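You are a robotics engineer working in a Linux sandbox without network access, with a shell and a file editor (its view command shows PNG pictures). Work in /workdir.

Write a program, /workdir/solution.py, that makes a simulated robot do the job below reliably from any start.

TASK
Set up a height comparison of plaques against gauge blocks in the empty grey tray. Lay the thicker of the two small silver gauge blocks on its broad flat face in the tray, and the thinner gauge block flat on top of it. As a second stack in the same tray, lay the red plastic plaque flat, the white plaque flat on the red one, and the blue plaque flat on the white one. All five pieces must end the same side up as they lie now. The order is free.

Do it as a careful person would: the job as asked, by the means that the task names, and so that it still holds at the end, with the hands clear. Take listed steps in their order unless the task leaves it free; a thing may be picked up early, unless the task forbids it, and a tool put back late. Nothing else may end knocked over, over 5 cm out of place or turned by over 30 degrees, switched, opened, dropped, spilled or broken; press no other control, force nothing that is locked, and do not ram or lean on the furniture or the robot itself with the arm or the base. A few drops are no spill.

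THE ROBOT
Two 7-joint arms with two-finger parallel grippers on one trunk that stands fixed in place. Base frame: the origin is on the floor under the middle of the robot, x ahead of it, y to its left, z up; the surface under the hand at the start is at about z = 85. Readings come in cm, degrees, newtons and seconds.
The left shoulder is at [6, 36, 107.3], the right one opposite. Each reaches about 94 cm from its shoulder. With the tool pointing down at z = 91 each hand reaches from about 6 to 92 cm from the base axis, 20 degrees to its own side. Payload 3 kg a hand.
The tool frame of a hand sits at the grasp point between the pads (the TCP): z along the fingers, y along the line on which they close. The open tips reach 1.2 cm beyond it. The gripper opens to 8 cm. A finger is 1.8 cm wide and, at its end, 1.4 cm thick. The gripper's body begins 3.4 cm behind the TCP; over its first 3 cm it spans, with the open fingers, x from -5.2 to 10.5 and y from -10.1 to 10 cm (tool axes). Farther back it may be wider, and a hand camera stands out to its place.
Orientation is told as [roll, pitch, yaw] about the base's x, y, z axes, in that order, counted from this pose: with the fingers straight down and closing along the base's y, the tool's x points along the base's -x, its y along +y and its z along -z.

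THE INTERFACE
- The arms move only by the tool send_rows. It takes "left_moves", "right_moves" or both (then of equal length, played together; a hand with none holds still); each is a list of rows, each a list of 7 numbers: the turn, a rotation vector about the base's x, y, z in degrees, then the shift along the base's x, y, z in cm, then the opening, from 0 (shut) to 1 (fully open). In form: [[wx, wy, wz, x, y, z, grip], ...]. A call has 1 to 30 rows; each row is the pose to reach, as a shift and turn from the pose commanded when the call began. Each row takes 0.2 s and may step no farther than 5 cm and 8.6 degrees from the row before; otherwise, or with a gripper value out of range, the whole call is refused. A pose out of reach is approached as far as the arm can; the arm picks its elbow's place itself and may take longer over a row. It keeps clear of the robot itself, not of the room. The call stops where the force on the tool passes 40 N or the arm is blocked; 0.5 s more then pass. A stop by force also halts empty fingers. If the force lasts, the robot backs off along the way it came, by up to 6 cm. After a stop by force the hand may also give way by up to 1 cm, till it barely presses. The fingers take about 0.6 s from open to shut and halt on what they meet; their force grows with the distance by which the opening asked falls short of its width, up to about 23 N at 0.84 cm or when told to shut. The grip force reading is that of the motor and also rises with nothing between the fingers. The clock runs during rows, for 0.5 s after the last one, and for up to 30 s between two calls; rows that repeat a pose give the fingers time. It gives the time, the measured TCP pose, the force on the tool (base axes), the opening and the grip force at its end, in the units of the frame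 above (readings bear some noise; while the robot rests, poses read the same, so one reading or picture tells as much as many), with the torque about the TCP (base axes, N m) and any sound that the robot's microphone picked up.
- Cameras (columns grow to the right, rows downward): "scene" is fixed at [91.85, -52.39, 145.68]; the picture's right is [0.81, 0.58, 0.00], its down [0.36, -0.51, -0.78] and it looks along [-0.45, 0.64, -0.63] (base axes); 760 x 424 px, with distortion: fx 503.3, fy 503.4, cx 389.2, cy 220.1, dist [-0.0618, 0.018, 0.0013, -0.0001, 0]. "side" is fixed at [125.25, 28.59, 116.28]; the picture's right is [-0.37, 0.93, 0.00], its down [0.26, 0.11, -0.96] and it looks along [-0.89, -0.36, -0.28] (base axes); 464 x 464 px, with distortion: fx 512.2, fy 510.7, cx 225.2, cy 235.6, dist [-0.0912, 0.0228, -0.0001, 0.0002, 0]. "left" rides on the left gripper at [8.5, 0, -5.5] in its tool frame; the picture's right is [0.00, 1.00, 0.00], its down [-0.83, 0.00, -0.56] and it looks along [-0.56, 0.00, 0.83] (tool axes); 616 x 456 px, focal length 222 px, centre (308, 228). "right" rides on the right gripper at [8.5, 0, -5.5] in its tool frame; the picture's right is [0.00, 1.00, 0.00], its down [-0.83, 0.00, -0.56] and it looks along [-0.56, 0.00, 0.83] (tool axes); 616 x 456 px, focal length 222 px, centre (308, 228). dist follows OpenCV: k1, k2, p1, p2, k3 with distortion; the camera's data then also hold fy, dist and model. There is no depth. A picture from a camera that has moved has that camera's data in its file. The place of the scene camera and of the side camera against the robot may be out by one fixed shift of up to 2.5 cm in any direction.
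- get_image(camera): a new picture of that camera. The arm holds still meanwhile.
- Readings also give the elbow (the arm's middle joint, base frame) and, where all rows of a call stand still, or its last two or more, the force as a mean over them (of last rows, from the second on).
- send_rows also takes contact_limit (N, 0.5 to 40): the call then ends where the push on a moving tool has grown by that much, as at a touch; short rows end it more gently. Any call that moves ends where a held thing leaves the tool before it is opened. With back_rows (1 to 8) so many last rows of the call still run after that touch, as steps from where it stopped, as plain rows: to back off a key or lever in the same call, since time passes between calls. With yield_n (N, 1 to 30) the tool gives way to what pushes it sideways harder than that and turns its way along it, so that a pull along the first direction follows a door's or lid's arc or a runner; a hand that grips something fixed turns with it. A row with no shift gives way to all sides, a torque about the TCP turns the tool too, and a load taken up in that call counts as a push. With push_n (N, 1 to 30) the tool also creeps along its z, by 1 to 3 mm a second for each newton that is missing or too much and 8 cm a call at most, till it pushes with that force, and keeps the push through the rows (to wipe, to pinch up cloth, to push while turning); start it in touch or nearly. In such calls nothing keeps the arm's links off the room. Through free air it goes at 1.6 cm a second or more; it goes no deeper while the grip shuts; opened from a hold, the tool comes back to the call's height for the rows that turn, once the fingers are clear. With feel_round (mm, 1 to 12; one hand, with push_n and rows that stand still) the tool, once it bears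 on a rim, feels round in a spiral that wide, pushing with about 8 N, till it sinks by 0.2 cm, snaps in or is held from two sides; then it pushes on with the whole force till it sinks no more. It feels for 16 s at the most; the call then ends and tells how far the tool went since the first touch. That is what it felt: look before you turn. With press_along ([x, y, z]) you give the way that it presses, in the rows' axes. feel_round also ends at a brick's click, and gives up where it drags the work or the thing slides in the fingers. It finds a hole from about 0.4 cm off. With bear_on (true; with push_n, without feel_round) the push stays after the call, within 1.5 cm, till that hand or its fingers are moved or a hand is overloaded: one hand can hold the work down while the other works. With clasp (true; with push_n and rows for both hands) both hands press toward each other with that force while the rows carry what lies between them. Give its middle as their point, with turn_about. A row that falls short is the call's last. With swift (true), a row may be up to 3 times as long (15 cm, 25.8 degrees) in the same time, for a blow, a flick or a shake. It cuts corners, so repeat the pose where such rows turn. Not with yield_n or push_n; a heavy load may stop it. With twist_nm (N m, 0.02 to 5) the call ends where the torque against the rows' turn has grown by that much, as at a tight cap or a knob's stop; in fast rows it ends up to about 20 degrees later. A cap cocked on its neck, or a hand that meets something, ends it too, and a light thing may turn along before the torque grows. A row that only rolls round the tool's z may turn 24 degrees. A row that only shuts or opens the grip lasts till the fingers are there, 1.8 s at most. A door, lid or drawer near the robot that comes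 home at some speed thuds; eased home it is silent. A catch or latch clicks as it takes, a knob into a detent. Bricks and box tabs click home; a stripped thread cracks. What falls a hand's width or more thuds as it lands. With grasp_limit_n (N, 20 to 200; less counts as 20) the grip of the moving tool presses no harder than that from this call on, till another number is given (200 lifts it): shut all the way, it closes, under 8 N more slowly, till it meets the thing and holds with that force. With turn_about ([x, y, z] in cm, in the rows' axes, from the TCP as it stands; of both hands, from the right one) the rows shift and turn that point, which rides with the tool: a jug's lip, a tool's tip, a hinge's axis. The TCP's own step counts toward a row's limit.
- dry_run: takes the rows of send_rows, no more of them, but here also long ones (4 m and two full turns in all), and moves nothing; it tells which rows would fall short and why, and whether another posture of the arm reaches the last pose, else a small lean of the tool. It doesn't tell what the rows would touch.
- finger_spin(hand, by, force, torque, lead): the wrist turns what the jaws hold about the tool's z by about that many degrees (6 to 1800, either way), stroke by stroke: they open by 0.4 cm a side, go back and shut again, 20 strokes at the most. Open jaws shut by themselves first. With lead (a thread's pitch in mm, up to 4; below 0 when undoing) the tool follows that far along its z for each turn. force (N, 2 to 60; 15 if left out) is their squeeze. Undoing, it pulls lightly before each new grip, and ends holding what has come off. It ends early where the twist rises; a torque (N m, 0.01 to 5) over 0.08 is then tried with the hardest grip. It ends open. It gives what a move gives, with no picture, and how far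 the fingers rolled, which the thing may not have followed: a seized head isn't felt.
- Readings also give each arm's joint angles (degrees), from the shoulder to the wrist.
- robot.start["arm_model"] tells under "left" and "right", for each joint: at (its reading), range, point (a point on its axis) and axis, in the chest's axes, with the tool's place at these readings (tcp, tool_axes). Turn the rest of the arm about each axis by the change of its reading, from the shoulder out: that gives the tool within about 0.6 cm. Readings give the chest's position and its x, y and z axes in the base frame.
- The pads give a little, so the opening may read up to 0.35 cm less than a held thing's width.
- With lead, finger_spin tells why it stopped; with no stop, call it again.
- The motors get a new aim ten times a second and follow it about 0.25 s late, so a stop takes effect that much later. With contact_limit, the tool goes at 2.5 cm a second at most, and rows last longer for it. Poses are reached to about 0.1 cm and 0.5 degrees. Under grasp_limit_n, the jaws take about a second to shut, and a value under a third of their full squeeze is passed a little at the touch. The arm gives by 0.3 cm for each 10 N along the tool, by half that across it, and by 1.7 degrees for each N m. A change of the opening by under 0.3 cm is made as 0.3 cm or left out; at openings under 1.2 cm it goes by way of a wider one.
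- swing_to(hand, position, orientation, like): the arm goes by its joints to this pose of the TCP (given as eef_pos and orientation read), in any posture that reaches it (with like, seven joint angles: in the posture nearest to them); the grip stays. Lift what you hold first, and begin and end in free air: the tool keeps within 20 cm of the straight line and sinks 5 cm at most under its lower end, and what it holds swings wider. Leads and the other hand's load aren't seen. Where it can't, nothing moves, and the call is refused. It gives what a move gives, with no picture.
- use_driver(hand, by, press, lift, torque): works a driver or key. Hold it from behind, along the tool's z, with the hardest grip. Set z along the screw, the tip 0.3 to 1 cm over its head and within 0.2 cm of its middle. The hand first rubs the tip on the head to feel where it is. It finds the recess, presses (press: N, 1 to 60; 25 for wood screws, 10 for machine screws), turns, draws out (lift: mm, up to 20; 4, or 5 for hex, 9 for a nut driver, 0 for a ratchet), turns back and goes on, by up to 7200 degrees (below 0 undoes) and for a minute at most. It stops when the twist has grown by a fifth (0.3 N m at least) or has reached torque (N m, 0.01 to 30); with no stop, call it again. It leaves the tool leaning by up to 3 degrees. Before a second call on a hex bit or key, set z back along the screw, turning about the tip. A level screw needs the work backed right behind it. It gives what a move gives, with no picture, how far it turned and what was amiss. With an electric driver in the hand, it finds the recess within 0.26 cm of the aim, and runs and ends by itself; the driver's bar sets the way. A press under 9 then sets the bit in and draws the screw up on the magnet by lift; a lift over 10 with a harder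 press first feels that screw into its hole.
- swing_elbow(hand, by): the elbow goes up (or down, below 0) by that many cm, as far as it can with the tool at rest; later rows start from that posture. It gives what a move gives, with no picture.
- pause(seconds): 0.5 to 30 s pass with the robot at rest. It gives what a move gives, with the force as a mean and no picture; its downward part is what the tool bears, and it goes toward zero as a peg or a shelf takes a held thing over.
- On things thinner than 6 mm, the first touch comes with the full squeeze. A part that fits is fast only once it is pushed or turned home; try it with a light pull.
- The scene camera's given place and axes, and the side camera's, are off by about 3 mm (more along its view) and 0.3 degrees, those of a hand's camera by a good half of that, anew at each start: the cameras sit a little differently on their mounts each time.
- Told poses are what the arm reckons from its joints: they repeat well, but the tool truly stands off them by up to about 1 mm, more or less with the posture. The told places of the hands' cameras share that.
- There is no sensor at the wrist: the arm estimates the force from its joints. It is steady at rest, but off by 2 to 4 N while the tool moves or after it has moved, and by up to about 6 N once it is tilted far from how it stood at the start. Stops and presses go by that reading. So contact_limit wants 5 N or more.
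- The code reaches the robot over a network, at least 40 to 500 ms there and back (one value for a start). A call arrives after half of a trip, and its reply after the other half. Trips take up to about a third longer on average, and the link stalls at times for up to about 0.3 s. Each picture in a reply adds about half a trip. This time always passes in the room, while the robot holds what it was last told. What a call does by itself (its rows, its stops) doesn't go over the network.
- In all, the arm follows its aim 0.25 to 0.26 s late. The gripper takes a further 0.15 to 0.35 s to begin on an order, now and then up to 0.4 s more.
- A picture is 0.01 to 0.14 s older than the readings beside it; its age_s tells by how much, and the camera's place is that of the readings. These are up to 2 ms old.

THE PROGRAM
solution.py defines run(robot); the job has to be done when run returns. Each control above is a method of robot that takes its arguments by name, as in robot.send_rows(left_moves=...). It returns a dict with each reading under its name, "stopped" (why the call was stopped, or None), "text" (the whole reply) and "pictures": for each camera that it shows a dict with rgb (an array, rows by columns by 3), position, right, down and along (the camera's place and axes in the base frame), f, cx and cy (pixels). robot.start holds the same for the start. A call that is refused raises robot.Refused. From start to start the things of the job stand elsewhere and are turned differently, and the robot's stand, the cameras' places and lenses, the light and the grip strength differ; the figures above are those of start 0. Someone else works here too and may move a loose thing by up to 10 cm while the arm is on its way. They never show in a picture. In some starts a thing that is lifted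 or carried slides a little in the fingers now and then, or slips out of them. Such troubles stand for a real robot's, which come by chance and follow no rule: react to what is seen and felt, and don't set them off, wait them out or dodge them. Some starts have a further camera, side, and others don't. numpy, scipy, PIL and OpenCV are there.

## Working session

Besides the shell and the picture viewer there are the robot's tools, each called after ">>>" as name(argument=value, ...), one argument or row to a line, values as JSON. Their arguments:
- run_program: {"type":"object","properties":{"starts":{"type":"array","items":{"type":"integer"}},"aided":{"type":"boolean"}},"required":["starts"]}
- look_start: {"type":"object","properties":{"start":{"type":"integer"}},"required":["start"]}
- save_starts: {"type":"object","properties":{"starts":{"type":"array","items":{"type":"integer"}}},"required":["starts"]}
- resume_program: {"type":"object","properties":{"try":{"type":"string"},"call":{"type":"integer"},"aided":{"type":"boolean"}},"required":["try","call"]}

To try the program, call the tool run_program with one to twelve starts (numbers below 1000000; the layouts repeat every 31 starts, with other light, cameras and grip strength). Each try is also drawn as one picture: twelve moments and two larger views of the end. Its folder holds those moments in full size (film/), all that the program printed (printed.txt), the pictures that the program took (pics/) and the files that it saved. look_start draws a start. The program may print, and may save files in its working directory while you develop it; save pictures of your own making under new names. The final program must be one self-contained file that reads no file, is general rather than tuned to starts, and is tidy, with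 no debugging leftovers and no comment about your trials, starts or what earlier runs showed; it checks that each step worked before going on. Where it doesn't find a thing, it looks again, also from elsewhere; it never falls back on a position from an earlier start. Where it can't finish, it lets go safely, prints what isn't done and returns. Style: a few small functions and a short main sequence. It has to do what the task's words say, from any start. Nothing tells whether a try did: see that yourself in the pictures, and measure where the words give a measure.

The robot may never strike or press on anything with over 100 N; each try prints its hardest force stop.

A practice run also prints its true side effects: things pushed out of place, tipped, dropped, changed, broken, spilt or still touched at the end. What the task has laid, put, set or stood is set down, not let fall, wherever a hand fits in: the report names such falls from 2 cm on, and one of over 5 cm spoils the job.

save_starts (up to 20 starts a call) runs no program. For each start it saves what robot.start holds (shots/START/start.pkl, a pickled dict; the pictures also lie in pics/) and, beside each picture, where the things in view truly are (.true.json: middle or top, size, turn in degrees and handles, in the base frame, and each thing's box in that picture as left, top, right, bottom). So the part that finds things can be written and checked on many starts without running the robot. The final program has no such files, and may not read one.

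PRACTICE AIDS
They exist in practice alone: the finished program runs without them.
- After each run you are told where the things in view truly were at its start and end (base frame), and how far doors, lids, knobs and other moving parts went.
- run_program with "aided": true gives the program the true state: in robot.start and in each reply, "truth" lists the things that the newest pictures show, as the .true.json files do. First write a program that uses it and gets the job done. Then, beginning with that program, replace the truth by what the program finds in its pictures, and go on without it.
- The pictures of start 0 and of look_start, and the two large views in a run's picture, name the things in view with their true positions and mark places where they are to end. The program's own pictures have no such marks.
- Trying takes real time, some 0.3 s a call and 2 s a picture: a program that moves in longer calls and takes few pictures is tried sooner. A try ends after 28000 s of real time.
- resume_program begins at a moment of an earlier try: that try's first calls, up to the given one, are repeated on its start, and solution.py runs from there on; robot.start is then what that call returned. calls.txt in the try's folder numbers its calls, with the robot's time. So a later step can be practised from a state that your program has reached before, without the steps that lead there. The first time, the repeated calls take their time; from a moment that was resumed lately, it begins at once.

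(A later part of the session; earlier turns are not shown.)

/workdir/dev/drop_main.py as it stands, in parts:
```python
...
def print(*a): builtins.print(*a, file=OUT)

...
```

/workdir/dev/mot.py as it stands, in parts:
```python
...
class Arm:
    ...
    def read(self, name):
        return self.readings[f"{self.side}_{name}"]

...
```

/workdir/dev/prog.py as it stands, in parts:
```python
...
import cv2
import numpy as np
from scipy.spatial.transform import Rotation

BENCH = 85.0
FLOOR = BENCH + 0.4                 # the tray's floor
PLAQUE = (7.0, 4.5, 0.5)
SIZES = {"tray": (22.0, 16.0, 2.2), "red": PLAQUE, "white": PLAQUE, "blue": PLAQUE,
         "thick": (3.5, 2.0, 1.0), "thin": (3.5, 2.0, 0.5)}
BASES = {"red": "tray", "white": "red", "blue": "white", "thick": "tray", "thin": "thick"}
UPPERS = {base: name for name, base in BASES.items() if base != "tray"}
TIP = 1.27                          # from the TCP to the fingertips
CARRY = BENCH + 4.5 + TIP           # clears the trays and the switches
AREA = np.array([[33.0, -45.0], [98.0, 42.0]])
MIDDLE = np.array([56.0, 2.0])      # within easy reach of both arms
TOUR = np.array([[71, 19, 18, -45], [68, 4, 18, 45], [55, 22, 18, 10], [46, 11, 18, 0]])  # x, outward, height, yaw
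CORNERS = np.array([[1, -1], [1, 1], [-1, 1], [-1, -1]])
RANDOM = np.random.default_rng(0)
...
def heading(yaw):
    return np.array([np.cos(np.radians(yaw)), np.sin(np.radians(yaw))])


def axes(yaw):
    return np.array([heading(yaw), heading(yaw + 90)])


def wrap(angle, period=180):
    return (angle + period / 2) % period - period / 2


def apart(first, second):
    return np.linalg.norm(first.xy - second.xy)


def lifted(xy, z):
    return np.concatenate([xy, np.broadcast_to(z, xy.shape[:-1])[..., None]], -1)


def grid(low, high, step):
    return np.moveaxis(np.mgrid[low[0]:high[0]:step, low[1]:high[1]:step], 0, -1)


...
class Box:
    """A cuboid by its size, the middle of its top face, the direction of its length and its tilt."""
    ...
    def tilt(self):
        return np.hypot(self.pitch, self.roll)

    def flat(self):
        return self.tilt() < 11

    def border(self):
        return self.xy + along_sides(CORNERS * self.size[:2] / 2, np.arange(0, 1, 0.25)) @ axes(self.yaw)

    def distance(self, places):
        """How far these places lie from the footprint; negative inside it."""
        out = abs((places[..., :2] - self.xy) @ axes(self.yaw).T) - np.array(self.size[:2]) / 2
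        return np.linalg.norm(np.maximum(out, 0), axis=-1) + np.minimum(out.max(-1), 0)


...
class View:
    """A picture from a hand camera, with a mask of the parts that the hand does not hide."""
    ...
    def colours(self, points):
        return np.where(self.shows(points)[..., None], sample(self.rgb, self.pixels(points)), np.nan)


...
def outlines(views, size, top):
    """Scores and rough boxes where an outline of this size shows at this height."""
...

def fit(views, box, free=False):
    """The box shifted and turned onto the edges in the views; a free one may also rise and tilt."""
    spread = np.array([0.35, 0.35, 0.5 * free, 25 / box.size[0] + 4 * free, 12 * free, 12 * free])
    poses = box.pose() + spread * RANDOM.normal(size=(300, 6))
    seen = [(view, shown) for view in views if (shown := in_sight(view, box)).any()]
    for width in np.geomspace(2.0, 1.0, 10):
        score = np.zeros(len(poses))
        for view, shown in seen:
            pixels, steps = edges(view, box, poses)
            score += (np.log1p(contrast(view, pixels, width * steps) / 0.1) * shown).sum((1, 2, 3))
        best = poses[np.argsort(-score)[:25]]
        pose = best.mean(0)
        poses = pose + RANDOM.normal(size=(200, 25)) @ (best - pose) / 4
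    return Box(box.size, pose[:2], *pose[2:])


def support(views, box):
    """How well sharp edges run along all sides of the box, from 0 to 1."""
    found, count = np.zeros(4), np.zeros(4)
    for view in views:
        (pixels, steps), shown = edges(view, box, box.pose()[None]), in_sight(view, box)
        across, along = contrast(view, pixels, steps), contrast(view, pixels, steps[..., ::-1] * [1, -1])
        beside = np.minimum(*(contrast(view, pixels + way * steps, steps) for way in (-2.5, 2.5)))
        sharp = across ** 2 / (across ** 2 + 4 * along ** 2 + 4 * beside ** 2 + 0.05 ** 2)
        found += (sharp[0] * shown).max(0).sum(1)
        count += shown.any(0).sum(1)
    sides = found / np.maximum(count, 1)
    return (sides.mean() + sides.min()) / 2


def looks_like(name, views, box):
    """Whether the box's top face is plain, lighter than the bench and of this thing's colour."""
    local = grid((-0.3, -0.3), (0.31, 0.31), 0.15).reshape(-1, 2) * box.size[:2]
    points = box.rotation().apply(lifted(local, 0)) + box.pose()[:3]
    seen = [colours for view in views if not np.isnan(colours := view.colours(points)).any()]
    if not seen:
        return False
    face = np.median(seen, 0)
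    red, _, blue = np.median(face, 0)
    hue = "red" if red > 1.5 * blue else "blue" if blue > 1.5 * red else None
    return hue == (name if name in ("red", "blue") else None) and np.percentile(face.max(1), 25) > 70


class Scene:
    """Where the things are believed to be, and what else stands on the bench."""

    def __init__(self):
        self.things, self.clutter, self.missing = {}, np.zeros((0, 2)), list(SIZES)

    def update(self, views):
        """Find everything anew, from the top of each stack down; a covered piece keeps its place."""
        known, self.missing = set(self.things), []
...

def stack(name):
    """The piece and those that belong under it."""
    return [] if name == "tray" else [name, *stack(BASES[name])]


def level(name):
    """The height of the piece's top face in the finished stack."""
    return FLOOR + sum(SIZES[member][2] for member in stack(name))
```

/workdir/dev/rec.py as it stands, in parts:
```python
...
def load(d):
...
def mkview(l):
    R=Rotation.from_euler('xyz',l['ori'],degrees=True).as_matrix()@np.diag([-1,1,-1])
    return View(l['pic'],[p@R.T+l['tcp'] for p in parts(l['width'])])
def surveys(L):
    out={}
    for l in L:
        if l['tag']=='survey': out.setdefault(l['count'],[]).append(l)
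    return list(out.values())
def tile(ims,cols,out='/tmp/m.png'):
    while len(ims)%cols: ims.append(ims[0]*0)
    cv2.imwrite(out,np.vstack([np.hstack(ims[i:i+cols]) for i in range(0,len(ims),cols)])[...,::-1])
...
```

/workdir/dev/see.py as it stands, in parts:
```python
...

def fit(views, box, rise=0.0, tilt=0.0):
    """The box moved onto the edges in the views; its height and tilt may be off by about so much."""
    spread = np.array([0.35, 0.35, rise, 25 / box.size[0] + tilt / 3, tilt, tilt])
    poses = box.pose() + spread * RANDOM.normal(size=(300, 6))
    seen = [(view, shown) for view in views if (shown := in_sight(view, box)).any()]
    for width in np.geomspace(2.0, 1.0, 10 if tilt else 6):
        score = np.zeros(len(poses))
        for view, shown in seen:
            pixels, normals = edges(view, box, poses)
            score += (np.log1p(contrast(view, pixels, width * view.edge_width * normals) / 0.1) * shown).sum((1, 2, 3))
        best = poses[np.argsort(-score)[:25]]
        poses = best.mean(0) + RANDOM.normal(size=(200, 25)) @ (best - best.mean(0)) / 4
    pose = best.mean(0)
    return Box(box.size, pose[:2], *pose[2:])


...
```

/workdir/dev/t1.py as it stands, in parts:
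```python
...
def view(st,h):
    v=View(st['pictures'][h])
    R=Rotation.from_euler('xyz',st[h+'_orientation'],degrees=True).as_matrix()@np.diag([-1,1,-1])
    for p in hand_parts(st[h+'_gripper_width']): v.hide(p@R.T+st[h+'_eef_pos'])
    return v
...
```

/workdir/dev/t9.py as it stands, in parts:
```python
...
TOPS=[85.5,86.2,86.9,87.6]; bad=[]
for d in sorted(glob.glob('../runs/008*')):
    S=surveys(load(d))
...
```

```bash
cd /workdir/dev && cp prog.py prog_v1.py && python3 - <<'EOF'
s=open('prog.py').read()
s=s[:s.index('class Scene:')]
s=s.replace('''import numpy as np
from scipy.spatial.transform''','''import numpy as np
from scipy.spatial import KDTree
from scipy.spatial.transform''')
s=s.replace('''def fit(views, box, free=False):
    """The box shifted and turned onto the edges in the views; a free one may also rise and tilt."""
    spread = np.array([0.35, 0.35, 0.5 * free, 25 / box.size[0] + 4 * free, 12 * free, 12 * free])
''','''def fit(views, box, rise=0.0, tilt=0.0):
    """The box shifted and turned onto the edges in the views; it may also rise and tilt by about so much."""
    spread = np.array([0.35, 0.35, rise, 25 / box.size[0] + tilt / 3, tilt, tilt])
''')
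s=s.replace('''    sides = found / np.maximum(count, 1)
''','''    sides = found / (count + 1)
''')
s=s.replace('''    if not seen:
        return False
    face''','''    if len(seen) < 2:
        return False
    face''')
s+='''def stack(name):
    """The piece and those that belong under it."""
    return [] if name == "tray" else [name, *stack(BASES[name])]


def level(name):
    """The height of the piece's top face in the finished stack."""
    return FLOOR + sum(SIZES[member][2] for member in stack(name))


class Scene:
    """Where the things are believed to be, and what else stands on the bench."""

    def __init__(self):
        self.things, self.missing, self.clutter = {}, set(SIZES), None

    def update(self, views):
        """Find everything anew, from the top of each stack down; a covered piece keeps its place."""
        blocks_known, self.missing = {"thick", "thin"} <= set(self.things), set()
        rough = outlines(views, SIZES["tray"], BENCH + SIZES["tray"][2])
        for size, top in product((PLAQUE, SIZES["thin"]), BENCH + np.arange(0.5, 3.0, 0.7)):
            rough += outlines(views, size, top)
        for name in ("tray", *reversed(BASES)):
            if not self.covered(name):
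                if box := self.find(name, views, rough) or self.beneath(UPPERS.get(name)):
                    self.things[name] = box
                else:
                    self.missing.add(name)
        if not self.missing & {"tray", "thick", "thin"}:
            self.sort_blocks(margin=0.25 * blocks_known)
        places = lifted(grid(*AREA, 0.5), BENCH + 1)
        darkest = np.fmin.reduce([view.colours(places).mean(-1) for view in views])
        unexplained = np.all([box.distance(places) > 1.0 for box in self.things.values()], 0)
        self.clutter = KDTree(places[(darkest > 2.5 * np.nanmedian(darkest)) & unexplained][:, :2])

    def find(self, name, views, rough):
        """The box that best fits this thing's outline, colour and last known place, or None."""
        size, seeds = SIZES[name], []
        rough = sorted(((score - self.doubt(name, box), box) for score, box in rough if box.size[0] == size[0]),
                       key=lambda pair: -pair[0])
        for _, box in rough[:80]:
            if len(seeds) < 5 and all(apart(box, seed) > 1 for seed in seeds) and looks_like(name, views, box):
                seeds.append(box)
        seeds += [self.things[name]] if name in self.things else []
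        freedoms = [(0, 0)] if name == "tray" else [(0.5, 0), (0.5, 12)]
        boxes = [fit(views, replace(seed, size=size), *freedom) for seed, freedom in product(seeds, freedoms)]
        scored = [(support(views, box) - self.doubt(name, box), box) for box in boxes if looks_like(name, views, box)]
        score, box = max(scored, key=lambda pair: pair[0], default=(0, None))
        return box if score > 0.33 else None

    def doubt(self, name, box):
        """What speaks against this box being the named thing: distance, tilt, or the other block lying there."""
        doubt = 0.004 * box.tilt() + (0.015 * min(apart(box, self.things[name]), 15) if name in self.things else 0)
        other = self.things.get({"thick": "thin", "thin": "thick"}.get(name))
        if other and apart(box, other) < 1.2:
            stacked = name == "thin" and self.inset(other) > 0
            doubt += 1.2 * max(0, other.top + 0.45 - box.top) if stacked else 1
        return doubt

    def covered(self, name):
        piece, upper = self.things.get(name), self.things.get(UPPERS.get(name))
        return bool(piece and upper and upper.distance(piece.xy) < 0 and upper.top > piece.top + 0.1)

    def beneath(self, name):
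        """The hidden base of a piece that lies in the tray at the height of its stack, or None."""
        piece = self.things.get(name)
        if piece and self.inset(piece) > 0 and piece.flat() and piece.top > level(name) - 0.4:
            return replace(piece, size=SIZES[BASES[name]], top=piece.top - piece.size[2])

    def sort_blocks(self, margin):
        """Swap the blocks' names if the thin one stands higher than the thick one by more than the margin."""
        thick, thin = self.things["thick"], self.things["thin"]
        if thick.flat() and thin.flat() and thick.top - self.bed("thick") + margin < thin.top - self.bed("thin") < 1.5:
            self.things.update(thick=replace(thin, size=thick.size), thin=replace(thick, size=thin.size))

    def bed(self, name):
        """The height of the bench, the tray's floor or the pieces under this piece's middle."""
        piece = self.things[name]
        under = [box for other, box in self.things.items() if other != "tray" and box.top < piece.top]
        return ((FLOOR if self.things["tray"].distance(piece.xy) < 0 else BENCH)
                + sum(box.size[2] for box in under if box.distance(piece.xy) < 0))

    def lies_level(self, name):
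        piece = self.things[name]
        return piece.flat() and piece.top - piece.size[2] < self.bed(name) + 0.7

    def inset(self, box):
        """How far inside the tray's outer edge the whole box lies."""
        return -self.things["tray"].distance(box.border()).max() if "tray" in self.things else -np.inf

    def gap(self, places, ignore):
        """The least distance from these places to the clutter and the pieces, but for the ignored ones."""
        others = [box.distance(places).min() for name, box in self.things.items() if name not in ("tray", *ignore)]
        return min([self.clutter.query(places)[0].min(), *others])

    def room(self, places, ignore):
        """The same, and to the tray's walls."""
        return min(self.gap(places, ignore), abs(self.things["tray"].distance(places) + 0.2).min() - 0.5)

    def in_place(self, name):
        if self.missing & {"tray", name} or not self.lies_level(name):
            return False
        piece, base = self.things[name], self.things.get(BASES[name])
        if BASES[name] != "tray":
            return (self.in_place(BASES[name]) and self.covered(BASES[name])
                    and apart(piece, base) < 0.7 and abs(wrap(piece.yaw - base.yaw)) < 10)
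        plaques = [self.things[other] for other in stack("blue") if name == "thick" and other in self.things]
        return self.inset(piece) > 1.5 and all(box.distance(piece.border()).min() > 1 for box in plaques)

    def next_piece(self):
        """The first piece that is not in place, or the one that lies on top of it; None if all are in place."""
        name = next((name for name in BASES if not self.in_place(name)), None)
        while self.covered(name):
            name = UPPERS[name]
        return name
'''
open('prog.py','w').write(s)
EOF
cat > t10.py <<'EOF'
from rec import *
rng=np.random.default_rng(1)
for d in sorted(glob.glob('../runs/008*'))[int(sys.argv[1])::2]:
    L=load(d); S=surveys(L); sc=Scene()
    for s in S:
        near=[l for l in L if l['tag']=='near' and l['count']==s[0]['count']-1]
        T=s[-1]['things']
        if near:
            n=near[-1]['name']; sc.things[n]=replace(sc.things[n],xy=T[n].xy+rng.normal(size=2)*1.2,top=86.5,yaw=T[n].yaw+rng.normal()*10,pitch=0,roll=0)
        V=[mkview(l) for l in s]; t0=time.time(); sc.update(V)
        o=[]
        for n,t in T.items():
            b=sc.things.get(n)
            if n in sc.missing: o.append(f'{n} MISSING'); continue
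            e=apart(b,t); bad=e>.45 or abs(b.top-t.top)>.45 or abs(b.tilt()-s[-1]['tilt'][n])>8 or abs(wrap(b.yaw-t.yaw))>5
            o.append('%s%s %.2f'%('!!' if bad else '',n,support(V,b))+(' e%.1f dz%.1f t%.0f/%d a%.0f'%(e,b.top-t.top,b.tilt(),s[-1]['tilt'][n],wrap(b.yaw-t.yaw)) if bad else ''))
        print(d[-2:],s[0]['count'],'%.1fs'%(time.time()-t0),'dh %.2f'%((sc.things['thick'].top-T['thick'].top)-(sc.things['thin'].top-T['thin'].top)),'; '.join(o),flush=True)
EOF
(python3 t10.py 0 > /tmp/a0.txt 2>&1 & python3 t10.py 1 > /tmp/a1.txt 2>&1; wait; cat /tmp/a0.txt /tmp/a1.txt)
```

```text
17 1 6.3s dh -0.17 thick 0.75; tray 0.68; thin 0.86; red 0.85; white 0.90; blue 0.76
17 2 6.9s dh -0.13 thick 0.76; tray 0.70; thin 0.85; red 0.65; white 0.90; blue 0.76
17 3 6.3s dh -0.06 thick 0.69; tray 0.67; thin 0.87; red 0.64; white 0.88; blue 0.82
17 4 6.7s dh 0.11 thick 0.68; tray 0.70; thin 0.86; red 0.61; white 0.90; blue 0.82
17 5 5.8s dh 0.15 thick 0.62; tray 0.66; thin 0.85; red 0.67; white 0.58; blue 0.81
17 6 5.6s dh -0.15 thick 0.72; tray 0.68; thin 0.54; red 0.67; white 0.58; blue 0.81
22 1 4.7s dh -1.07 !!thick 0.82 e14.4 dz-0.4 t0/0 a-2; tray MISSING; !!thin 0.87 e14.1 dz0.6 t0/0 a2; red 0.82; white 0.88; blue 0.84
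22 2 6.1s dh -1.08 !!thick 0.81 e14.3 dz-0.5 t0/0 a-2; tray MISSING; !!thin 0.87 e14.1 dz0.6 t0/0 a2; red 0.60; white 0.89; blue 0.83
22 3 5.7s dh -1.08 !!thick 0.88 e14.3 dz-0.5 t4/0 a-2; tray MISSING; !!thin 0.89 e14.1 dz0.6 t0/0 a2; red 0.63; white 0.89; blue 0.85
22 4 5.9s dh 0.04 thick 0.80; tray MISSING; thin 0.89; red 0.65; white 0.89; blue 0.85
22 5 6.1s dh 0.01 thick 0.80; tray MISSING; thin 0.89; red 0.65; white 0.90; blue 0.82
22 6 6.2s dh -0.35 thick 0.81; tray MISSING; thin 0.71; red 0.62; white 0.89; blue 0.81
24 1 6.0s dh -0.99 !!thick 0.88 e8.7 dz-0.4 t0/0 a-21; tray MISSING; !!thin 0.89 e8.5 dz0.6 t0/0 a21; red 0.84; white 0.85; blue 0.90
24 2 9.3s dh -1.03 !!thick 0.87 e8.7 dz-0.5 t0/0 a-21; tray MISSING; !!thin 0.89 e8.5 dz0.5 t0/0 a21; red 0.84; white 0.89; blue 0.91
24 3 9.4s dh -1.03 !!thick 0.88 e8.7 dz-0.5 t0/0 a-21; tray MISSING; !!thin 0.89 e8.5 dz0.6 t0/0 a21; red 0.84; white 0.88; blue 0.74
24 4 8.2s dh -0.07 thick 0.71; tray MISSING; thin 0.89; red 0.84; white 0.88; blue 0.75
24 5 7.5s dh -0.01 thick 0.69; tray MISSING; thin 0.90; red 0.85; white 0.88; blue 0.76
24 6 7.4s dh -0.23 thick 0.71; tray MISSING; thin 0.79; red 0.84; white 0.88; blue 0.73
18 1 5.7s dh 0.01 thick 0.75; tray 0.77; thin 0.90; red 0.88; white 0.73; blue 0.84
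18 2 7.6s dh 0.04 thick 0.80; tray 0.76; thin 0.88; red 0.87; white 0.75; blue 0.86
18 3 6.7s dh -0.02 thick 0.79; tray 0.77; thin 0.91; red 0.86; white 0.72; blue 0.82
18 4 7.5s dh -0.04 thick 0.63; tray 0.76; thin 0.88; red 0.85; white 0.72; blue 0.83
18 5 6.4s dh -0.03 thick 0.66; tray 0.64; thin 0.90; red 0.84; white 0.86; blue 0.82
18 6 6.4s dh 0.04 thick 0.65; tray 0.61; thin 0.67; red 0.81; white 0.86; blue 0.82
23 1 3.9s dh 0.19 thick 0.82; tray 0.77; thin 0.67; red 0.84; white 0.71; blue 0.86
23 2 6.0s dh 0.02 thick 0.83; tray 0.73; thin 0.70; red 0.83; white 0.73; blue 0.86
23 3 6.4s dh -0.08 thick 0.83; tray 0.66; thin 0.74; red 0.82; white 0.72; blue 0.78
23 4 6.5s dh 0.04 !!thick 0.71 e37.1 dz0.0 t0/0 a-70; tray 0.67; thin 0.74; red 0.82; white 0.73; blue 0.78
23 5 6.2s dh 0.12 !!thick 0.76 e37.1 dz-0.0 t0/0 a-70; tray 0.70; thin 0.80; red 0.86; !!white 0.90 e34.4 dz2.1 t0/0 a-86; blue 0.81
23 6 7.9s dh -0.14 thick 0.60; tray 0.69; !!thin 0.46 e0.1 dz0.1 t0/17 a-1; red 0.85; white 0.90; blue 0.81
25 1 5.2s dh -0.08 thick 0.80; tray 0.86; thin 0.90; red 0.87; white 0.80; blue 0.78
25 2 7.3s dh -0.11 thick 0.82; tray 0.86; thin 0.89; red 0.86; white 0.81; blue 0.79
25 3 7.1s dh -0.19 thick 0.83; tray 0.82; thin 0.88; red 0.85; white 0.81; blue 0.79
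25 4 6.8s dh -0.20 thick 0.78; tray 0.82; thin 0.88; red 0.87; white 0.79; blue 0.78
25 5 7.5s dh -0.21 thick 0.39; tray 0.82; thin 0.88; red 0.87; white 0.88; blue 0.80
25 6 7.9s dh -0.10 thick 0.38; tray 0.83; thin 0.53; red 0.87; white 0.89; blue 0.78
```

```bash
cd /workdir/dev && python3 - <<'EOF'
s=open('prog.py').read()
old=s[s.index("    seen = [colours for view"):s.index("    red, _, blue")]
new='''    colours = np.array([view.colours(points) for view in views])
    sightings = np.isfinite(colours[..., 0]).sum(0)
    if sightings.min() < 1 or sightings.mean() < 2:
        return False
    face = np.nanmedian(colours, 0)
'''
s=s.replace(old,new)
open('prog.py','w').write(s)
EOF
cat ../runs/008_start23/log.txt | cut -c1-330; python3 - <<'EOF'
import os; os.chdir('/workdir/dev')
import sys; sys.path.insert(0,'.')
from rec import *
L=load('../runs/008_start23'); S=surveys(L)
for s in S: print(s[0]['count'],{k:(v.xy.round(1),round(v.top,1)) for k,v in s[-1]['things'].items()})
tile([l['pic']['rgb'] for l in S[4]][:8:1][::2]+[l['pic']['rgb'] for l in S[4]][1::2][:2],3)
EOF
```

```text
red 4.39  [ 0.29 -9.77] {'name': 'test plaque', 'centre': [62.3, -3.0, 86.5], 'size': [7.0, 4.5, 0.5], 'yaw': -156.0, 'tilt': 19, 'foot_top_z': [85.0, 88.1]}
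blue 4.39  [-11.68  -0.73] {'name': 'test plaque', 'centre': [70.2, 12.0, 86.6], 'size': [7.0, 4.5, 0.5], 'yaw': -95.0, 'tilt': 21, 'foot_top_z': [85.0, 88.3]}
thick 1.92  [11.35 -2.64] {'name': 'gauge block', 'centre': [49.2, 12.4, 85.5], 'size': [3.5, 2.0, 1.0], 'yaw': 107.0, 'tilt': 0, 'foot_top_z': [85.0, 86.0]}
white 4.39  [ 7.84 -6.28] {'name': 'test plaque', 'centre': [74.6, 24.1, 85.2], 'size': [7.0, 4.5, 0.5], 'yaw': -104.0, 'tilt': 0, 'foot_top_z': [85.0, 85.5]}
thin 1.89  [11.59 -4.38] {'name': 'gauge block', 'centre': [72.1, -13.8, 85.8], 'size': [3.5, 2.0, 0.5], 'yaw': 162.0, 'tilt': 163, 'foot_top_z': [85.0, 86.7]}
1 {'thick': (array([49.2, 12.4]), 86.0), 'tray': (array([72.8, -0.9]), 87.2), 'thin': (array([50. , -2.1]), 85.5), 'red': (array([ 50.4, -14.1]), 85.5), 'white': (array([74.6, 24.1]), 85.5), 'blue': (array([62.1, 20.3]), 85.5)}
2 {'thick': (array([49.2, 12.4]), 86.0), 'tray': (array([72.8, -0.9]), 87.2), 'thin': (array([50. , -2.1]), 85.5), 'red': (array([62.3, -3. ]), 86.8), 'white': (array([74.6, 24.1]), 85.5), 'blue': (array([62.1, 20.3]), 85.5)}
3 {'thick': (array([49.2, 12.4]), 86.0), 'tray': (array([72.8, -0.9]), 87.2), 'thin': (array([50. , -2.1]), 85.5), 'red': (array([62.3, -3. ]), 86.8), 'white': (array([74.6, 24.1]), 85.5), 'blue': (array([70.2, 12. ]), 86.8)}
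4 {'thick': (array([49.2, 12.4]), 86.0), 'tray': (array([72.8, -0.9]), 87.2), 'thin': (array([50. , -2.1]), 85.5), 'red': (array([62.3, -3. ]), 86.8), 'white': (array([74.6, 24.1]), 85.5), 'blue': (array([70.2, 12. ]), 86.8)}
5 {'thick': (array([49.2, 12.4]), 86.0), 'tray': (array([72.8, -0.9]), 87.2), 'thin': (array([50. , -2.1]), 85.5), 'red': (array([62.3, -3. ]), 86.8), 'white': (array([74.6, 24.1]), 85.5), 'blue': (array([70.2, 12. ]), 86.8)}
6 {'thick': (array([ 73.9, -15.4]), 86.0), 'tray': (array([72.8, -0.9]), 87.2), 'thin': (array([ 72.1, -13.8]), 86.0), 'red': (array([62.3, -3. ]), 86.8), 'white': (array([67.9, -9.6]), 87.7), 'blue': (array([70.2, 12. ]), 86.8)}
```

View /tmp/m.png

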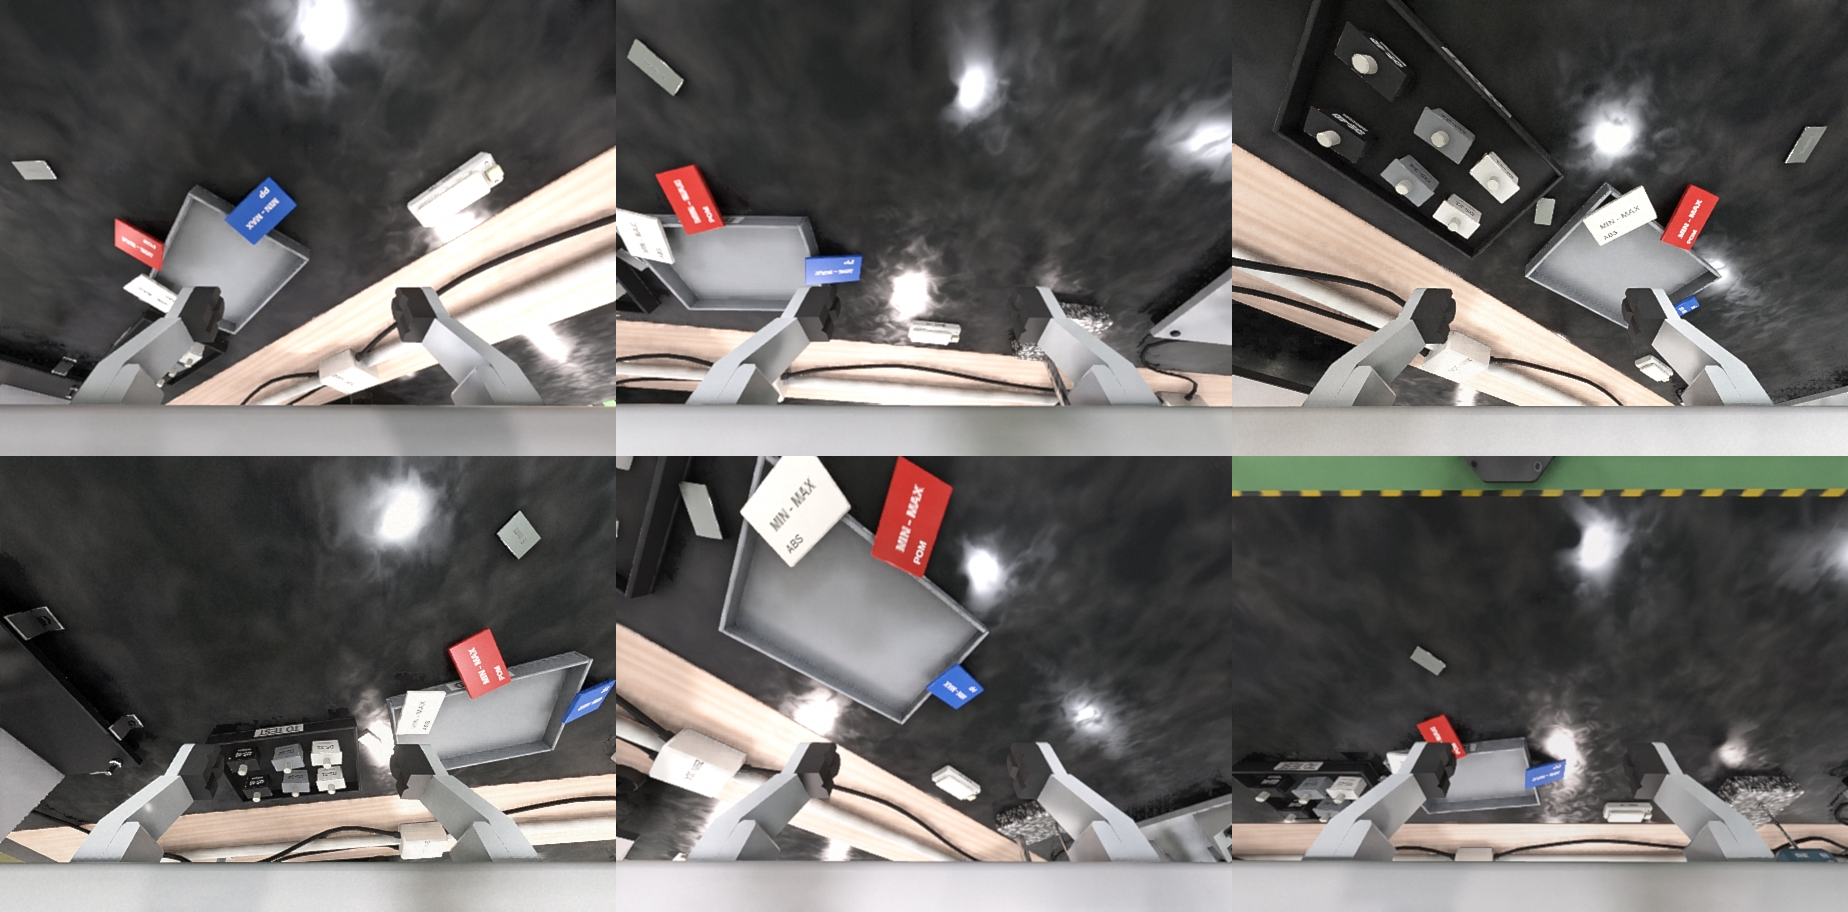

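```bash
cd /workdir/dev && python3 - <<'EOF'
s=open('prog.py').read()
s=s.replace('''AREA = np.array([[33.0, -45.0], [98.0, 42.0]])
MIDDLE = np.array([56.0, 2.0])      # within easy reach of both arms
TOUR = np.array([[71, 19, 18, -45], [68, 4, 18, 45], [55, 22, 18, 10], [46, 11, 18, 0]])  # x, outward, height, yaw
''','''HIGH = BENCH + 18                   # for looking and for moving about with an empty hand
MAX_STRETCH = 71.4                  # from shoulder to wrist
MAX_MOVES = 30
AREA = np.array([[33.0, -45.0], [98.0, 42.0]])
MIDDLE = np.array([56.0, 2.0])      # within easy reach of both arms
TOUR = np.array([[71, 19, HIGH, -45], [68, 4, HIGH, 45], [55, 22, HIGH, 10], [46, 11, HIGH, 0]])  # x, outward, z, yaw
TOURS = (TOUR, TOUR + [-7, 10, 3, -15], TOUR + [-6, -7, -3, 15])
''')
s=s.replace('''    def inset(self, box):''','''    def settled(self, name):
        """The piece; if it lies level, at the exact height that follows from what it lies on."""
        piece = self.things[name]
        return Box(piece.size, piece.xy, self.bed(name) + piece.size[2], piece.yaw) if self.lies_level(name) else piece

    def inset(self, box):''')
s+='''

# Moving

@dataclass
class Pose:
    """A TCP pose: fingers down and turned by yaw, their tips leaning forward by lean."""
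    xy: np.ndarray
    z: float
    yaw: float = 0.0
    lean: float = 0.0

    def rotation(self):
        return Rotation.from_euler("yz", [-self.lean, self.yaw], degrees=True)


class Arm:
    def __init__(self, robot, side):
        self.robot, self.side, self.readings, self.opening = robot, side, robot.start, 8.0
        self.outward = 1 if side == "left" else -1
        self.shoulder = np.add(robot.start["chest position"], robot.start["arm_model"][side]["point"][0])

    def read(self, name):
        return np.array(self.readings[f"{self.side}_{name}"])

    def rotation(self):
        return Rotation.from_euler("xyz", self.read("orientation"), degrees=True)

    def pose(self):
        position, (_, pitch, yaw) = self.read("eef_pos"), self.read("orientation")
        return Pose(position[:2], position[2], yaw, -pitch)

    def holding(self):
        return self.opening == 0 and self.read("gripper_width") > 1

    def bearing(self, pose):
        return np.degrees(np.arctan2(pose.xy[1] - self.shoulder[1], pose.xy[0] - self.shoulder[0]))

    def effort(self, pose):
        """A cost that grows toward the end of the arm's reach and is infinite beyond it or the wrist's range."""
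        lean = np.radians(pose.lean)
        down = np.array([*np.sin(lean) * heading(pose.yaw), -np.cos(lean)])
        flange = np.array([*pose.xy, pose.z]) - 20.7 * down - self.shoulder
        along = flange @ down
        stretch = np.hypot(np.sqrt(flange @ flange - along ** 2) - 8.8, along)
        if stretch > MAX_STRETCH or abs(wrap(pose.yaw - self.bearing(pose), 360)) > 108:
            return np.inf
        return max(0, stretch - 68) ** 2 / 4

    def raised(self, pose):
        """The pose lifted clear of the bench and drawn in a little, to stay within reach."""
        return replace(pose, xy=pose.xy - 3 * heading(self.bearing(pose)), z=max(pose.z, HIGH))

    def send(self, poses, **options):
        """Play these poses as rows; True if nothing stopped them."""
        back, here = self.rotation().inv(), self.read("eef_pos")
        rows = np.array([[*(pose.rotation() * back).as_rotvec(degrees=True), *([*pose.xy, pose.z] - here), self.opening / 8]
                         for pose in poses])
        self.readings = self.robot.send_rows(**{f"{self.side}_moves": rows.tolist()}, **options)
        return not self.readings["stopped"]

    def move(self, goal, step=4.5, **options):
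        """Go straight to the goal, turning the wrist the way that it can; True on arrival."""
        bearing = self.bearing(goal)
        ends = np.array([[*pose.xy, pose.z, bearing + wrap(pose.yaw - bearing, 360), pose.lean] for pose in (self.pose(), goal)])
        way = ends[1] - ends[0]
        count = int(max(np.linalg.norm(way[:3]) / step, np.linalg.norm(way[3:]) / 7.5)) + 1
        poses = [Pose(row[:2], *row[2:]) for row in np.linspace(*ends, count + 1)[1:]]
        return (all(self.send(poses[first:first + 30], **options) for first in range(0, count, 30))
                and apart(self.pose(), goal) < 0.5)

    def lower(self, goal, beyond=1.2):
        """Sink on the goal and beyond it till something touches; returns how far above the goal that was."""
        slow = min(self.pose().z, goal.z + 0.6)
        heights = np.r_[np.arange(self.pose().z, slow, -0.5), np.linspace(slow, goal.z - beyond, 13)]
        self.send([replace(goal, z=z) for z in heights[1:30]], contact_limit=6)
        return self.pose().z - goal.z

    def shut(self):
        self.opening = 0
        self.readings = self.robot.send_rows(**{f"{self.side}_moves": [[0] * 7]})

    def let_go(self, resting=True):
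        """Open the fingers a little and rise; a piece that does not rest yet is set down first."""
        if self.holding() and not resting:
            self.lower(replace(self.pose(), z=BENCH + TIP))
        if self.holding():
            self.opening = min(8, self.read("gripper_width") + 1.1)
            self.send([replace(self.pose(), z=self.pose().z + 0.12)] * 4)
        if self.pose().z < CARRY - 0.5:
            self.move(replace(self.pose(), z=CARRY), 1.5)

    def park(self):
        """Rise, open the hand and draw it back, out of the other arm's way."""
        home, self.opening = Pose(np.array([36, 35 * self.outward]), BENCH + 27), 8.0
        if self.pose().z < HIGH - 1:
            self.move(self.raised(self.pose()))
        if apart(self.pose(), home) > 1:
            self.move(home)

    def look(self):
        picture = self.robot.get_image(camera=self.side)["pictures"][self.side]
        profile = np.array([[-0.3, -1.6], [1.8, -1.6], [3.1, 2.4], [3.1, 4.0], [-0.3, 4.0]])
        finger = np.array([[x, self.read("gripper_width") / 2 + y, z] for x in (-1.3, 1.3) for y, z in profile])
        body = np.array(list(product((-3, 3), (-11, 11), (3.6, 7))))
        return View(picture, [self.rotation().apply(part) + self.read("eef_pos") for part in (finger, finger * [1, -1, 1], body)])


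# Planning

@dataclass
class Grip:
    """How a piece is held: the hand's turn against it, how far its middle lies ahead, and the hand's lean."""
    turn: float
    ahead: float
    lean: float

    def span(self, piece):
        return piece.size[0] if self.turn % 180 else piece.size[1]

    def pose(self, piece):
        """The hand's pose with its fingertips level with the piece's underside."""
        yaw, lean = piece.yaw + self.turn, np.radians(self.lean)
        return Pose(piece.xy - (self.ahead + TIP * np.sin(lean)) * heading(yaw),
                    piece.top - piece.size[2] + TIP * np.cos(lean) + 0.9 * np.sin(lean), yaw, self.lean)

    def fingers(self, piece):
        """Points on the two fingertips as they stand against the piece."""
        local = [[x - self.ahead, side * (self.span(piece) / 2 + y)] for x, y, side in product((-0.9, 0.9), (0.7, 1.4), (-1, 1))]
        return piece.xy + local @ axes(piece.yaw + self.turn)


def grips(piece):
    """The ways to hold a piece, each with a cost: best across its middle, upright and closing on the level."""
    for turn, share, lean in product((0, 90, 180, 270), (0, 0.15, -0.15, 0.28, -0.28), (0, 7, 14)):
        length, slope = (piece.size[1], piece.pitch) if turn % 180 else (piece.size[0], piece.roll)
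        yield 1.5 * (turn % 180 > 0) + 10 * share ** 2 + 0.4 * lean + 0.01 * slope ** 2, Grip(turn, share * length, lean)


def final_places(scene, name):
    """Where this piece may end: on its base, or in a free corner of the tray with room for the fingers."""
    size, base = SIZES[name], scene.things.get(BASES[name])
    if BASES[name] != "tray":
        return [Box(size, base.xy, level(name), base.yaw)] if scene.in_place(BASES[name]) else []
    margins = np.array(size[:2]) / 2 + [2.3, 3.3]
    places = [Box(size, base.xy + corner * (np.array(base.size[:2]) / 2 - margin) @ axes(base.yaw), level(name), base.yaw + turn)
              for corner in CORNERS for turn, margin in ((0, margins), (90, margins[::-1]))]
    return [place for place in places if scene.gap(place.border(), [name]) > 1.6]


def free_place(scene, name):
    """A clear spot on the bench where a piece can be laid flat and either hand can take it up again."""
    def merit(xy):
        return min(scene.gap(xy, [name]), scene.things["tray"].distance(xy), 8) - 0.05 * np.linalg.norm(xy - MIDDLE)
    return Box(SIZES[name], max(grid(MIDDLE - 12, MIDDLE + 13, 2).reshape(-1, 2), key=merit), BENCH + SIZES[name][2], 0)


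def plan(arms, scene, name, failures):
    """The best arm, grip and place for this piece's next move, or None; failures make it try other ways."""
    def crowding(grip, box, ignore):
        return 8 * max(0, 1.2 - scene.room(grip.fingers(box), ignore)) ** 2

    piece, spot = scene.settled(name), free_place(scene, name)
    goals = [(6 + 20 * (apart(piece, spot) < 4), replace(spot, yaw=yaw)) for yaw in (0, 90, 180, 270)]
    if scene.lies_level(name):
        goals += [(0.1 * np.linalg.norm(place.xy - MIDDLE), replace(place, yaw=place.yaw + flip))
                  for place, flip in product(final_places(scene, name), (0, 180))]
    least, best = np.inf, None
    for arm, (cost, grip) in product(arms, grips(piece)):
        cost += arm.effort(grip.pose(piece)) + crowding(grip, piece, [name]) + RANDOM.uniform(0, 2 * failures)
        for extra, goal in goals if cost < least else []:
            total = cost + extra + arm.effort(replace(grip.pose(goal), z=CARRY)) + crowding(grip, goal, stack(name))
            if total < least:
                least, best = total, (arm, grip, goal)
    return best


# Handling

def survey(arms, scene):
    """Look the bench over with each hand in turn, and again from elsewhere while something is missing."""
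    views = []
    for arm in arms:
        arm.park()
    for tour in TOURS:
        for arm in arms:
            for x, outward, z, yaw in tour:
                arm.move(Pose(np.array([x, outward * arm.outward]), z, yaw * arm.outward))
                views.append(arm.look())
            arm.park()
        scene.update(views)
        if not scene.missing:
            return


def pick(scene, name, arm, grip, failures):
    """Close the fingers on the piece if a near look still shows it there; True if they hold it."""
    piece = scene.settled(name)
    arm.opening = min(8, grip.span(piece) + np.clip(scene.room(grip.fingers(piece), [name]), 0.7, 1.6))
    above = replace(grip.pose(piece), z=CARRY)
    arm.move(arm.raised(above))
    if not arm.move(above, 0.5, contact_limit=10):
        return False
    views = [arm.look()]
    seen = fit(views, piece)
    if apart(seen, piece) > 1.0 or support(views, seen) < 0.33 - 0.08 * failures:
        return False
    beyond = 0.4 if not scene.lies_level(name) else 1.2 if scene.bed(name) <= FLOOR else -0.1
    if arm.lower(grip.pose(replace(piece, xy=(piece.xy + seen.xy) / 2)), beyond) > piece.size[2] - 0.2:
        return False
    arm.shut()
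    return abs(arm.read("gripper_width") - grip.span(piece)) < 0.5


def lay(scene, name, arm, grip, goal):
    """Carry the held piece to the goal, or back if something is in the way there; True if it rests at the goal."""
    tolerance = 0.7 if scene.lies_level(name) else 2.0
    for place in (goal, scene.settled(name)):
        pose = grip.pose(place)
        resting = (arm.move(replace(arm.pose(), z=CARRY), 1.5) and arm.move(replace(pose, z=CARRY), 2.5)
                   and arm.lower(pose) < tolerance)
        if resting or not arm.holding():
            break
    scene.things[name] = replace(place, xy=place.xy + arm.pose().xy - pose.xy)
    arm.let_go(resting)
    return resting and place is goal


def build_stacks(arms, scene):
    """Move one piece after the other and look at the result, till all are in place or nothing more can be done."""
    failures = 0
    survey(arms, scene)
    for _ in range(MAX_MOVES):
        name = scene.next_piece()
        if name is None or scene.missing & {"tray", name} or not (move := plan(arms, scene, name, failures)):
            return
        arm, grip, goal = move
        done = pick(scene, name, arm, grip, failures) and lay(scene, name, arm, grip, goal)
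        failures = 0 if done else failures + 1
        arm.let_go()
        survey(arms, scene)


def run(robot):
    arms, scene = [Arm(robot, "left"), Arm(robot, "right")], Scene()
    try:
        build_stacks(arms, scene)
    except robot.Refused as refusal:
        print("The robot refused a call:", refusal)
        for arm in arms:
            arm.let_go(resting=False)
            arm.park()
    undone = [name for name in BASES if not scene.in_place(name)]
    print("Not seen in place: " + ", ".join(undone) if undone else "Both stacks are in place.")
'''
open('prog.py','w').write(s)
EOF
ls ../shots | head -40 | tr '\n' ' '; ls ../shots/0 ../shots/0/pics; python3 -c "
import json,glob
for t in json.load(open(glob.glob('../shots/2/pics/*left*.true.json')[0])) if True else 0: print(t)
" | cut -c1-260; cat logs.py; cat ../lay.py
```

```text
0 1 10 11 12 13 14 15 16 17 18 19 2 20 21 22 23 24 25 26 27 28 29 3 30 4 5 6 7 8 9 ../shots/0:
pics
start.pkl

../shots/0/pics:
000_left.json
000_left.png
000_left.true.json
000_right.json
000_right.png
000_right.true.json
000_scene.json
000_scene.png
000_scene.true.json
000_side.json
000_side.png
000_side.true.json
time_s
things
import pickle,glob
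from vis import *
np.set_printoptions(precision=2,suppress=True,linewidth=200)
def load(d):
    L=pickle.load(open(d+'/log.pkl','rb'))
    for l in L:
        l['pic']['rgb']=cv2.imdecode(l['pic']['rgb'],1)
        l['things']={k:Box(**v) for k,v in l['things'].items()}
    return L
def mkview(l):
    v=View(l['pic'])
    R=Rotation.from_euler('xyz',l['ori'],degrees=True).as_matrix()@np.diag([-1,1,-1])
    for p in hand_parts(l['width']): v.hide(p@R.T+l['tcp'])
    return v
def tile(ims,cols,out='/tmp/m.png'):
    while len(ims)%cols: ims.append(ims[0]*0)
    cv2.imwrite(out,np.vstack([np.hstack(ims[i:i+cols]) for i in range(0,len(ims),cols)])[...,::-1])
def label(im,t):
    im=np.ascontiguousarray(im); cv2.putText(im,t,(3,14),0,.5,(255,255,0),1); return im
import json,glob,pickle
for s in range(31):
    th=[]
    for f in sorted(glob.glob(f'shots/{s}/pics/*.true.json')):
        for t in json.load(open(f))['things']:
            t=dict(t); t.pop('box',None)
            if t not in th: th.append(t)
    st=pickle.load(open(f'shots/{s}/start.pkl','rb'))
    print(s, list(st['pictures']), st['left_eef_pos'], st['right_eef_pos'], st['chest position'], st['pictures']['scene']['position'])
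    for t in th:
        if 'size' in t and t['name']!='door switch':
            print('    ',t['name'],t.get('centre',t.get('top')),t['size'],t['yaw'])
```

```bash
cd /workdir/dev && cat > t11.py <<'EOF'
from rec import *
class R: pass
def truth(s):
    th=[]
    for f in sorted(glob.glob(f'../shots/{s}/pics/*.true.json')):
        for t in json.load(open(f))['things']:
            t=dict(t); t.pop('box',None)
            if t not in th: th.append(t)
    T={}
    for t in th:
        if t['name']=='tested sample tray': T['tray']=Box(SIZES['tray'],np.array(t['top'][:2]),87.2,t['yaw'])
        if t['name']=='gauge block':
            n='thick' if t['size'][2]>.7 else 'thin'; T[n]=Box(SIZES[n],np.array(t['centre'][:2]),85+SIZES[n][2],t['yaw'])
    pl=sorted([t for t in th if t['name']=='test plaque'],key=lambda t:t['centre'][1])
    rest=sorted(pl[1:],key=lambda t:-t['centre'][0])
    for n,t in zip(('red','white','blue'),pl[:1]+rest): T[n]=Box(PLAQUE,np.array(t['centre'][:2]),85.5,t['yaw'])
    return T,th
if __name__=='__main__':
  for s in range(31):
    r=R(); r.start=pickle.load(open(f'../shots/{s}/start.pkl','rb'))
    arms=[Arm(r,'left'),Arm(r,'right')]
    sc=Scene(); sc.things,th=truth(s); sc.missing=set(SIZES)-set(sc.things); sc.clutter=KDTree([[0,0]])
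    o=[]; t0=time.time()
    for i in range(14):
        n=sc.next_piece()
        if n is None or n in sc.missing: break
        m=plan(arms,sc,n,0)
        if not m: o.append(n+' NONE'); break
        a,g,gl=m
        o.append('%s:%s%s%s%s%s'%(n,a.side[0],'/len' if g.turn%180 else '','/o%.1f'%g.ahead if g.ahead else '','/l%d'%g.lean if g.lean else '','>RELAY' if sc.inset(gl)<0 else '(%.0f,%.0f)'%tuple(gl.xy) if BASES[n]=='tray' else ''))
        sc.things[n]=gl
    gauge=[t for t in th if t['name']=='thickness gauge']
    print(s,'%.1fs'%(time.time()-t0),sc.missing or '',' '.join(o),'OK' if n is None else 'FAIL', gauge[0]['centre'][:2] if gauge else '')
EOF
python3 t11.py
```

```text
Traceback (most recent call last):
  File "/workdir/dev/t11.py", line 27, in <module>
    m=plan(arms,sc,n,0)
  File "/workdir/dev/prog.py", line 511, in plan
    piece, spot = scene.settled(name), free_place(scene, name)
                                       ~~~~~~~~~~^^^^^^^^^^^^^
  File "/workdir/dev/prog.py", line 503, in free_place
    return Box(SIZES[name], max(grid(MIDDLE - 12, MIDDLE + 13, 2).reshape(-1, 2), key=merit), BENCH + SIZES[name][2], 0)
                            ~~~^^^^^^^^^^^^^^^^^^^^^^^^^^^^^^^^^^^^^^^^^^^^^^^^^^^^^^^^^^^^^
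  File "/workdir/dev/prog.py", line 502, in merit
    return min(scene.gap(xy, [name]), scene.things["tray"].distance(xy), 8) - 0.05 * np.linalg.norm(xy - MIDDLE)
               ~~~~~~~~~^^^^^^^^^^^^
  File "/workdir/dev/prog.py", line 327, in gap
    return min([self.clutter.query(places)[0].min(), *others])
                ^^^^^^^^^^^^^^^^^^^^^^^^^^^^^^^^^
AttributeError: 'float' object has no attribute 'min'
```

```bash
cd /workdir/dev && sed -i 's/return min(\[self.clutter.query(places)\[0\].min(), \*others\])/return min([np.min(self.clutter.query(places)[0]), *others])/' prog.py && python3 t11.py; wc -l prog.py
```

```text
0 0.4s  red:r(71,-5) white:l blue:l thick:r/o0.5(82,-13) thin:r/o0.5 OK 
1 0.5s  red:r(70,-15) white:r/o2.0 blue:r thick:r(72,-21) thin:r OK 
2 0.4s  red:l/o1.1(79,6) white:l/o1.1 blue:l/o1.1 thick:r(77,-6) thin:r OK 
3 0.4s  red:l/o1.1(76,1) white:l/o1.1 blue:l/o1.1 thick:r(75,-11) thin:r OK 
4 0.7s  red:l(70,-2) white:l blue:l thick:l>RELAY thick:r/o0.5/l7(83,-7) thin:l>RELAY thin:r/o0.5/l7 OK 
5 0.6s  red:r(79,-11) white:l>RELAY white:r blue:r thick:r(78,-23) thin:r OK [85.0, 40.0]
6 0.6s  red:r(77,-11) white:l>RELAY white:r blue:r thick:r(76,-23) thin:r OK 
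7 0.4s  red:l(71,2) white:l blue:l thick:l(68,-9) thin:l OK 
8 0.4s  red:l(78,11) white:l blue:l thick:r/o0.5(76,-1) thin:r/o0.5 OK 
9 0.5s  red:r(73,-6) white:l/o1.1 blue:l/o1.1 thick:r(72,-18) thin:r OK 
10 0.6s  red:r(79,-16) white:l/o1.1>RELAY white:r blue:r/o2.0 thick:r/o0.5(78,-4) thin:r/o0.5 OK [85.0, 40.0]
11 0.5s  red:r(77,-5) white:l/o2.0/l7 blue:r/o1.1 thick:r(77,-17) thin:r OK [85.0, 40.0]
12 0.3s  red:l(70,-2) white:l blue:l thick:l(68,9) thin:l OK 
13 0.4s  red:l(67,-8) white:l blue:l thick:r(67,-14) thin:r OK 
14 0.4s  red:l(64,-6) white:l/o2.0 blue:l thick:r(66,-18) thin:r OK 
15 0.5s  red:r(73,-4) white:l/o1.1 blue:l/o1.1 thick:r/o0.5/l14(86,-9) thin:l>RELAY thin:r/o0.5/l14 OK [80.0, 40.0]
16 0.7s  red:r(76,-10) white:l>RELAY white:r blue:r/o1.1 thick:r(75,-22) thin:r OK [85.0, 40.0]
17 0.5s  red:r(70,-13) white:r/o1.1 blue:l/o2.0 thick:r(69,-20) thin:r OK [80.0, 45.0]
18 0.3s  red:l(66,-5) white:l blue:l thick:l(65,-12) thin:l OK 
19 0.4s  red:r(74,-4) white:l/o1.1 blue:l/o1.1 thick:r/o-1.0(72,-16) thin:r OK [75.0, 40.0]
20 0.5s  red:l/o2.0(80,4) white:l/o2.0 blue:l/o2.0 thick:r/o0.5(81,-9) thin:r/o0.5 OK 
21 0.5s  red:r(73,-9) white:l>RELAY white:r blue:r thick:r(83,-19) thin:r OK 
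22 0.6s  red:r/o1.1(79,-7) white:l/o1.1>RELAY white:r/o1.1 blue:l>RELAY blue:r/o1.1 thick:r(78,-19) thin:r OK 
23 0.4s  red:l(70,4) white:l blue:l thick:r(70,-8) thin:r OK [80.0, 50.0]
24 0.5s  red:r(73,-14) white:r blue:r thick:r(79,-13) thin:r OK 
25 0.4s  red:l(70,-3) white:l blue:l thick:r(79,-13) thin:r OK 
26 0.4s  red:l(70,-4) white:l blue:l thick:r(75,-2) thin:r OK 
27 0.5s  red:l/o2.0(80,5) white:l/o2.0 blue:l/o2.0 thick:r(78,-7) thin:r OK 
28 0.7s  red:r(74,-10) white:l>RELAY white:r blue:r thick:r(73,-22) thin:r OK 
29 0.4s  red:r(73,-2) white:l blue:l thick:l(73,10) thin:l OK 
30 0.6s  red:r(79,-13) white:l>RELAY white:r blue:r thick:r(78,-25) thin:r OK [85.0, 40.0]
602 prog.py
```

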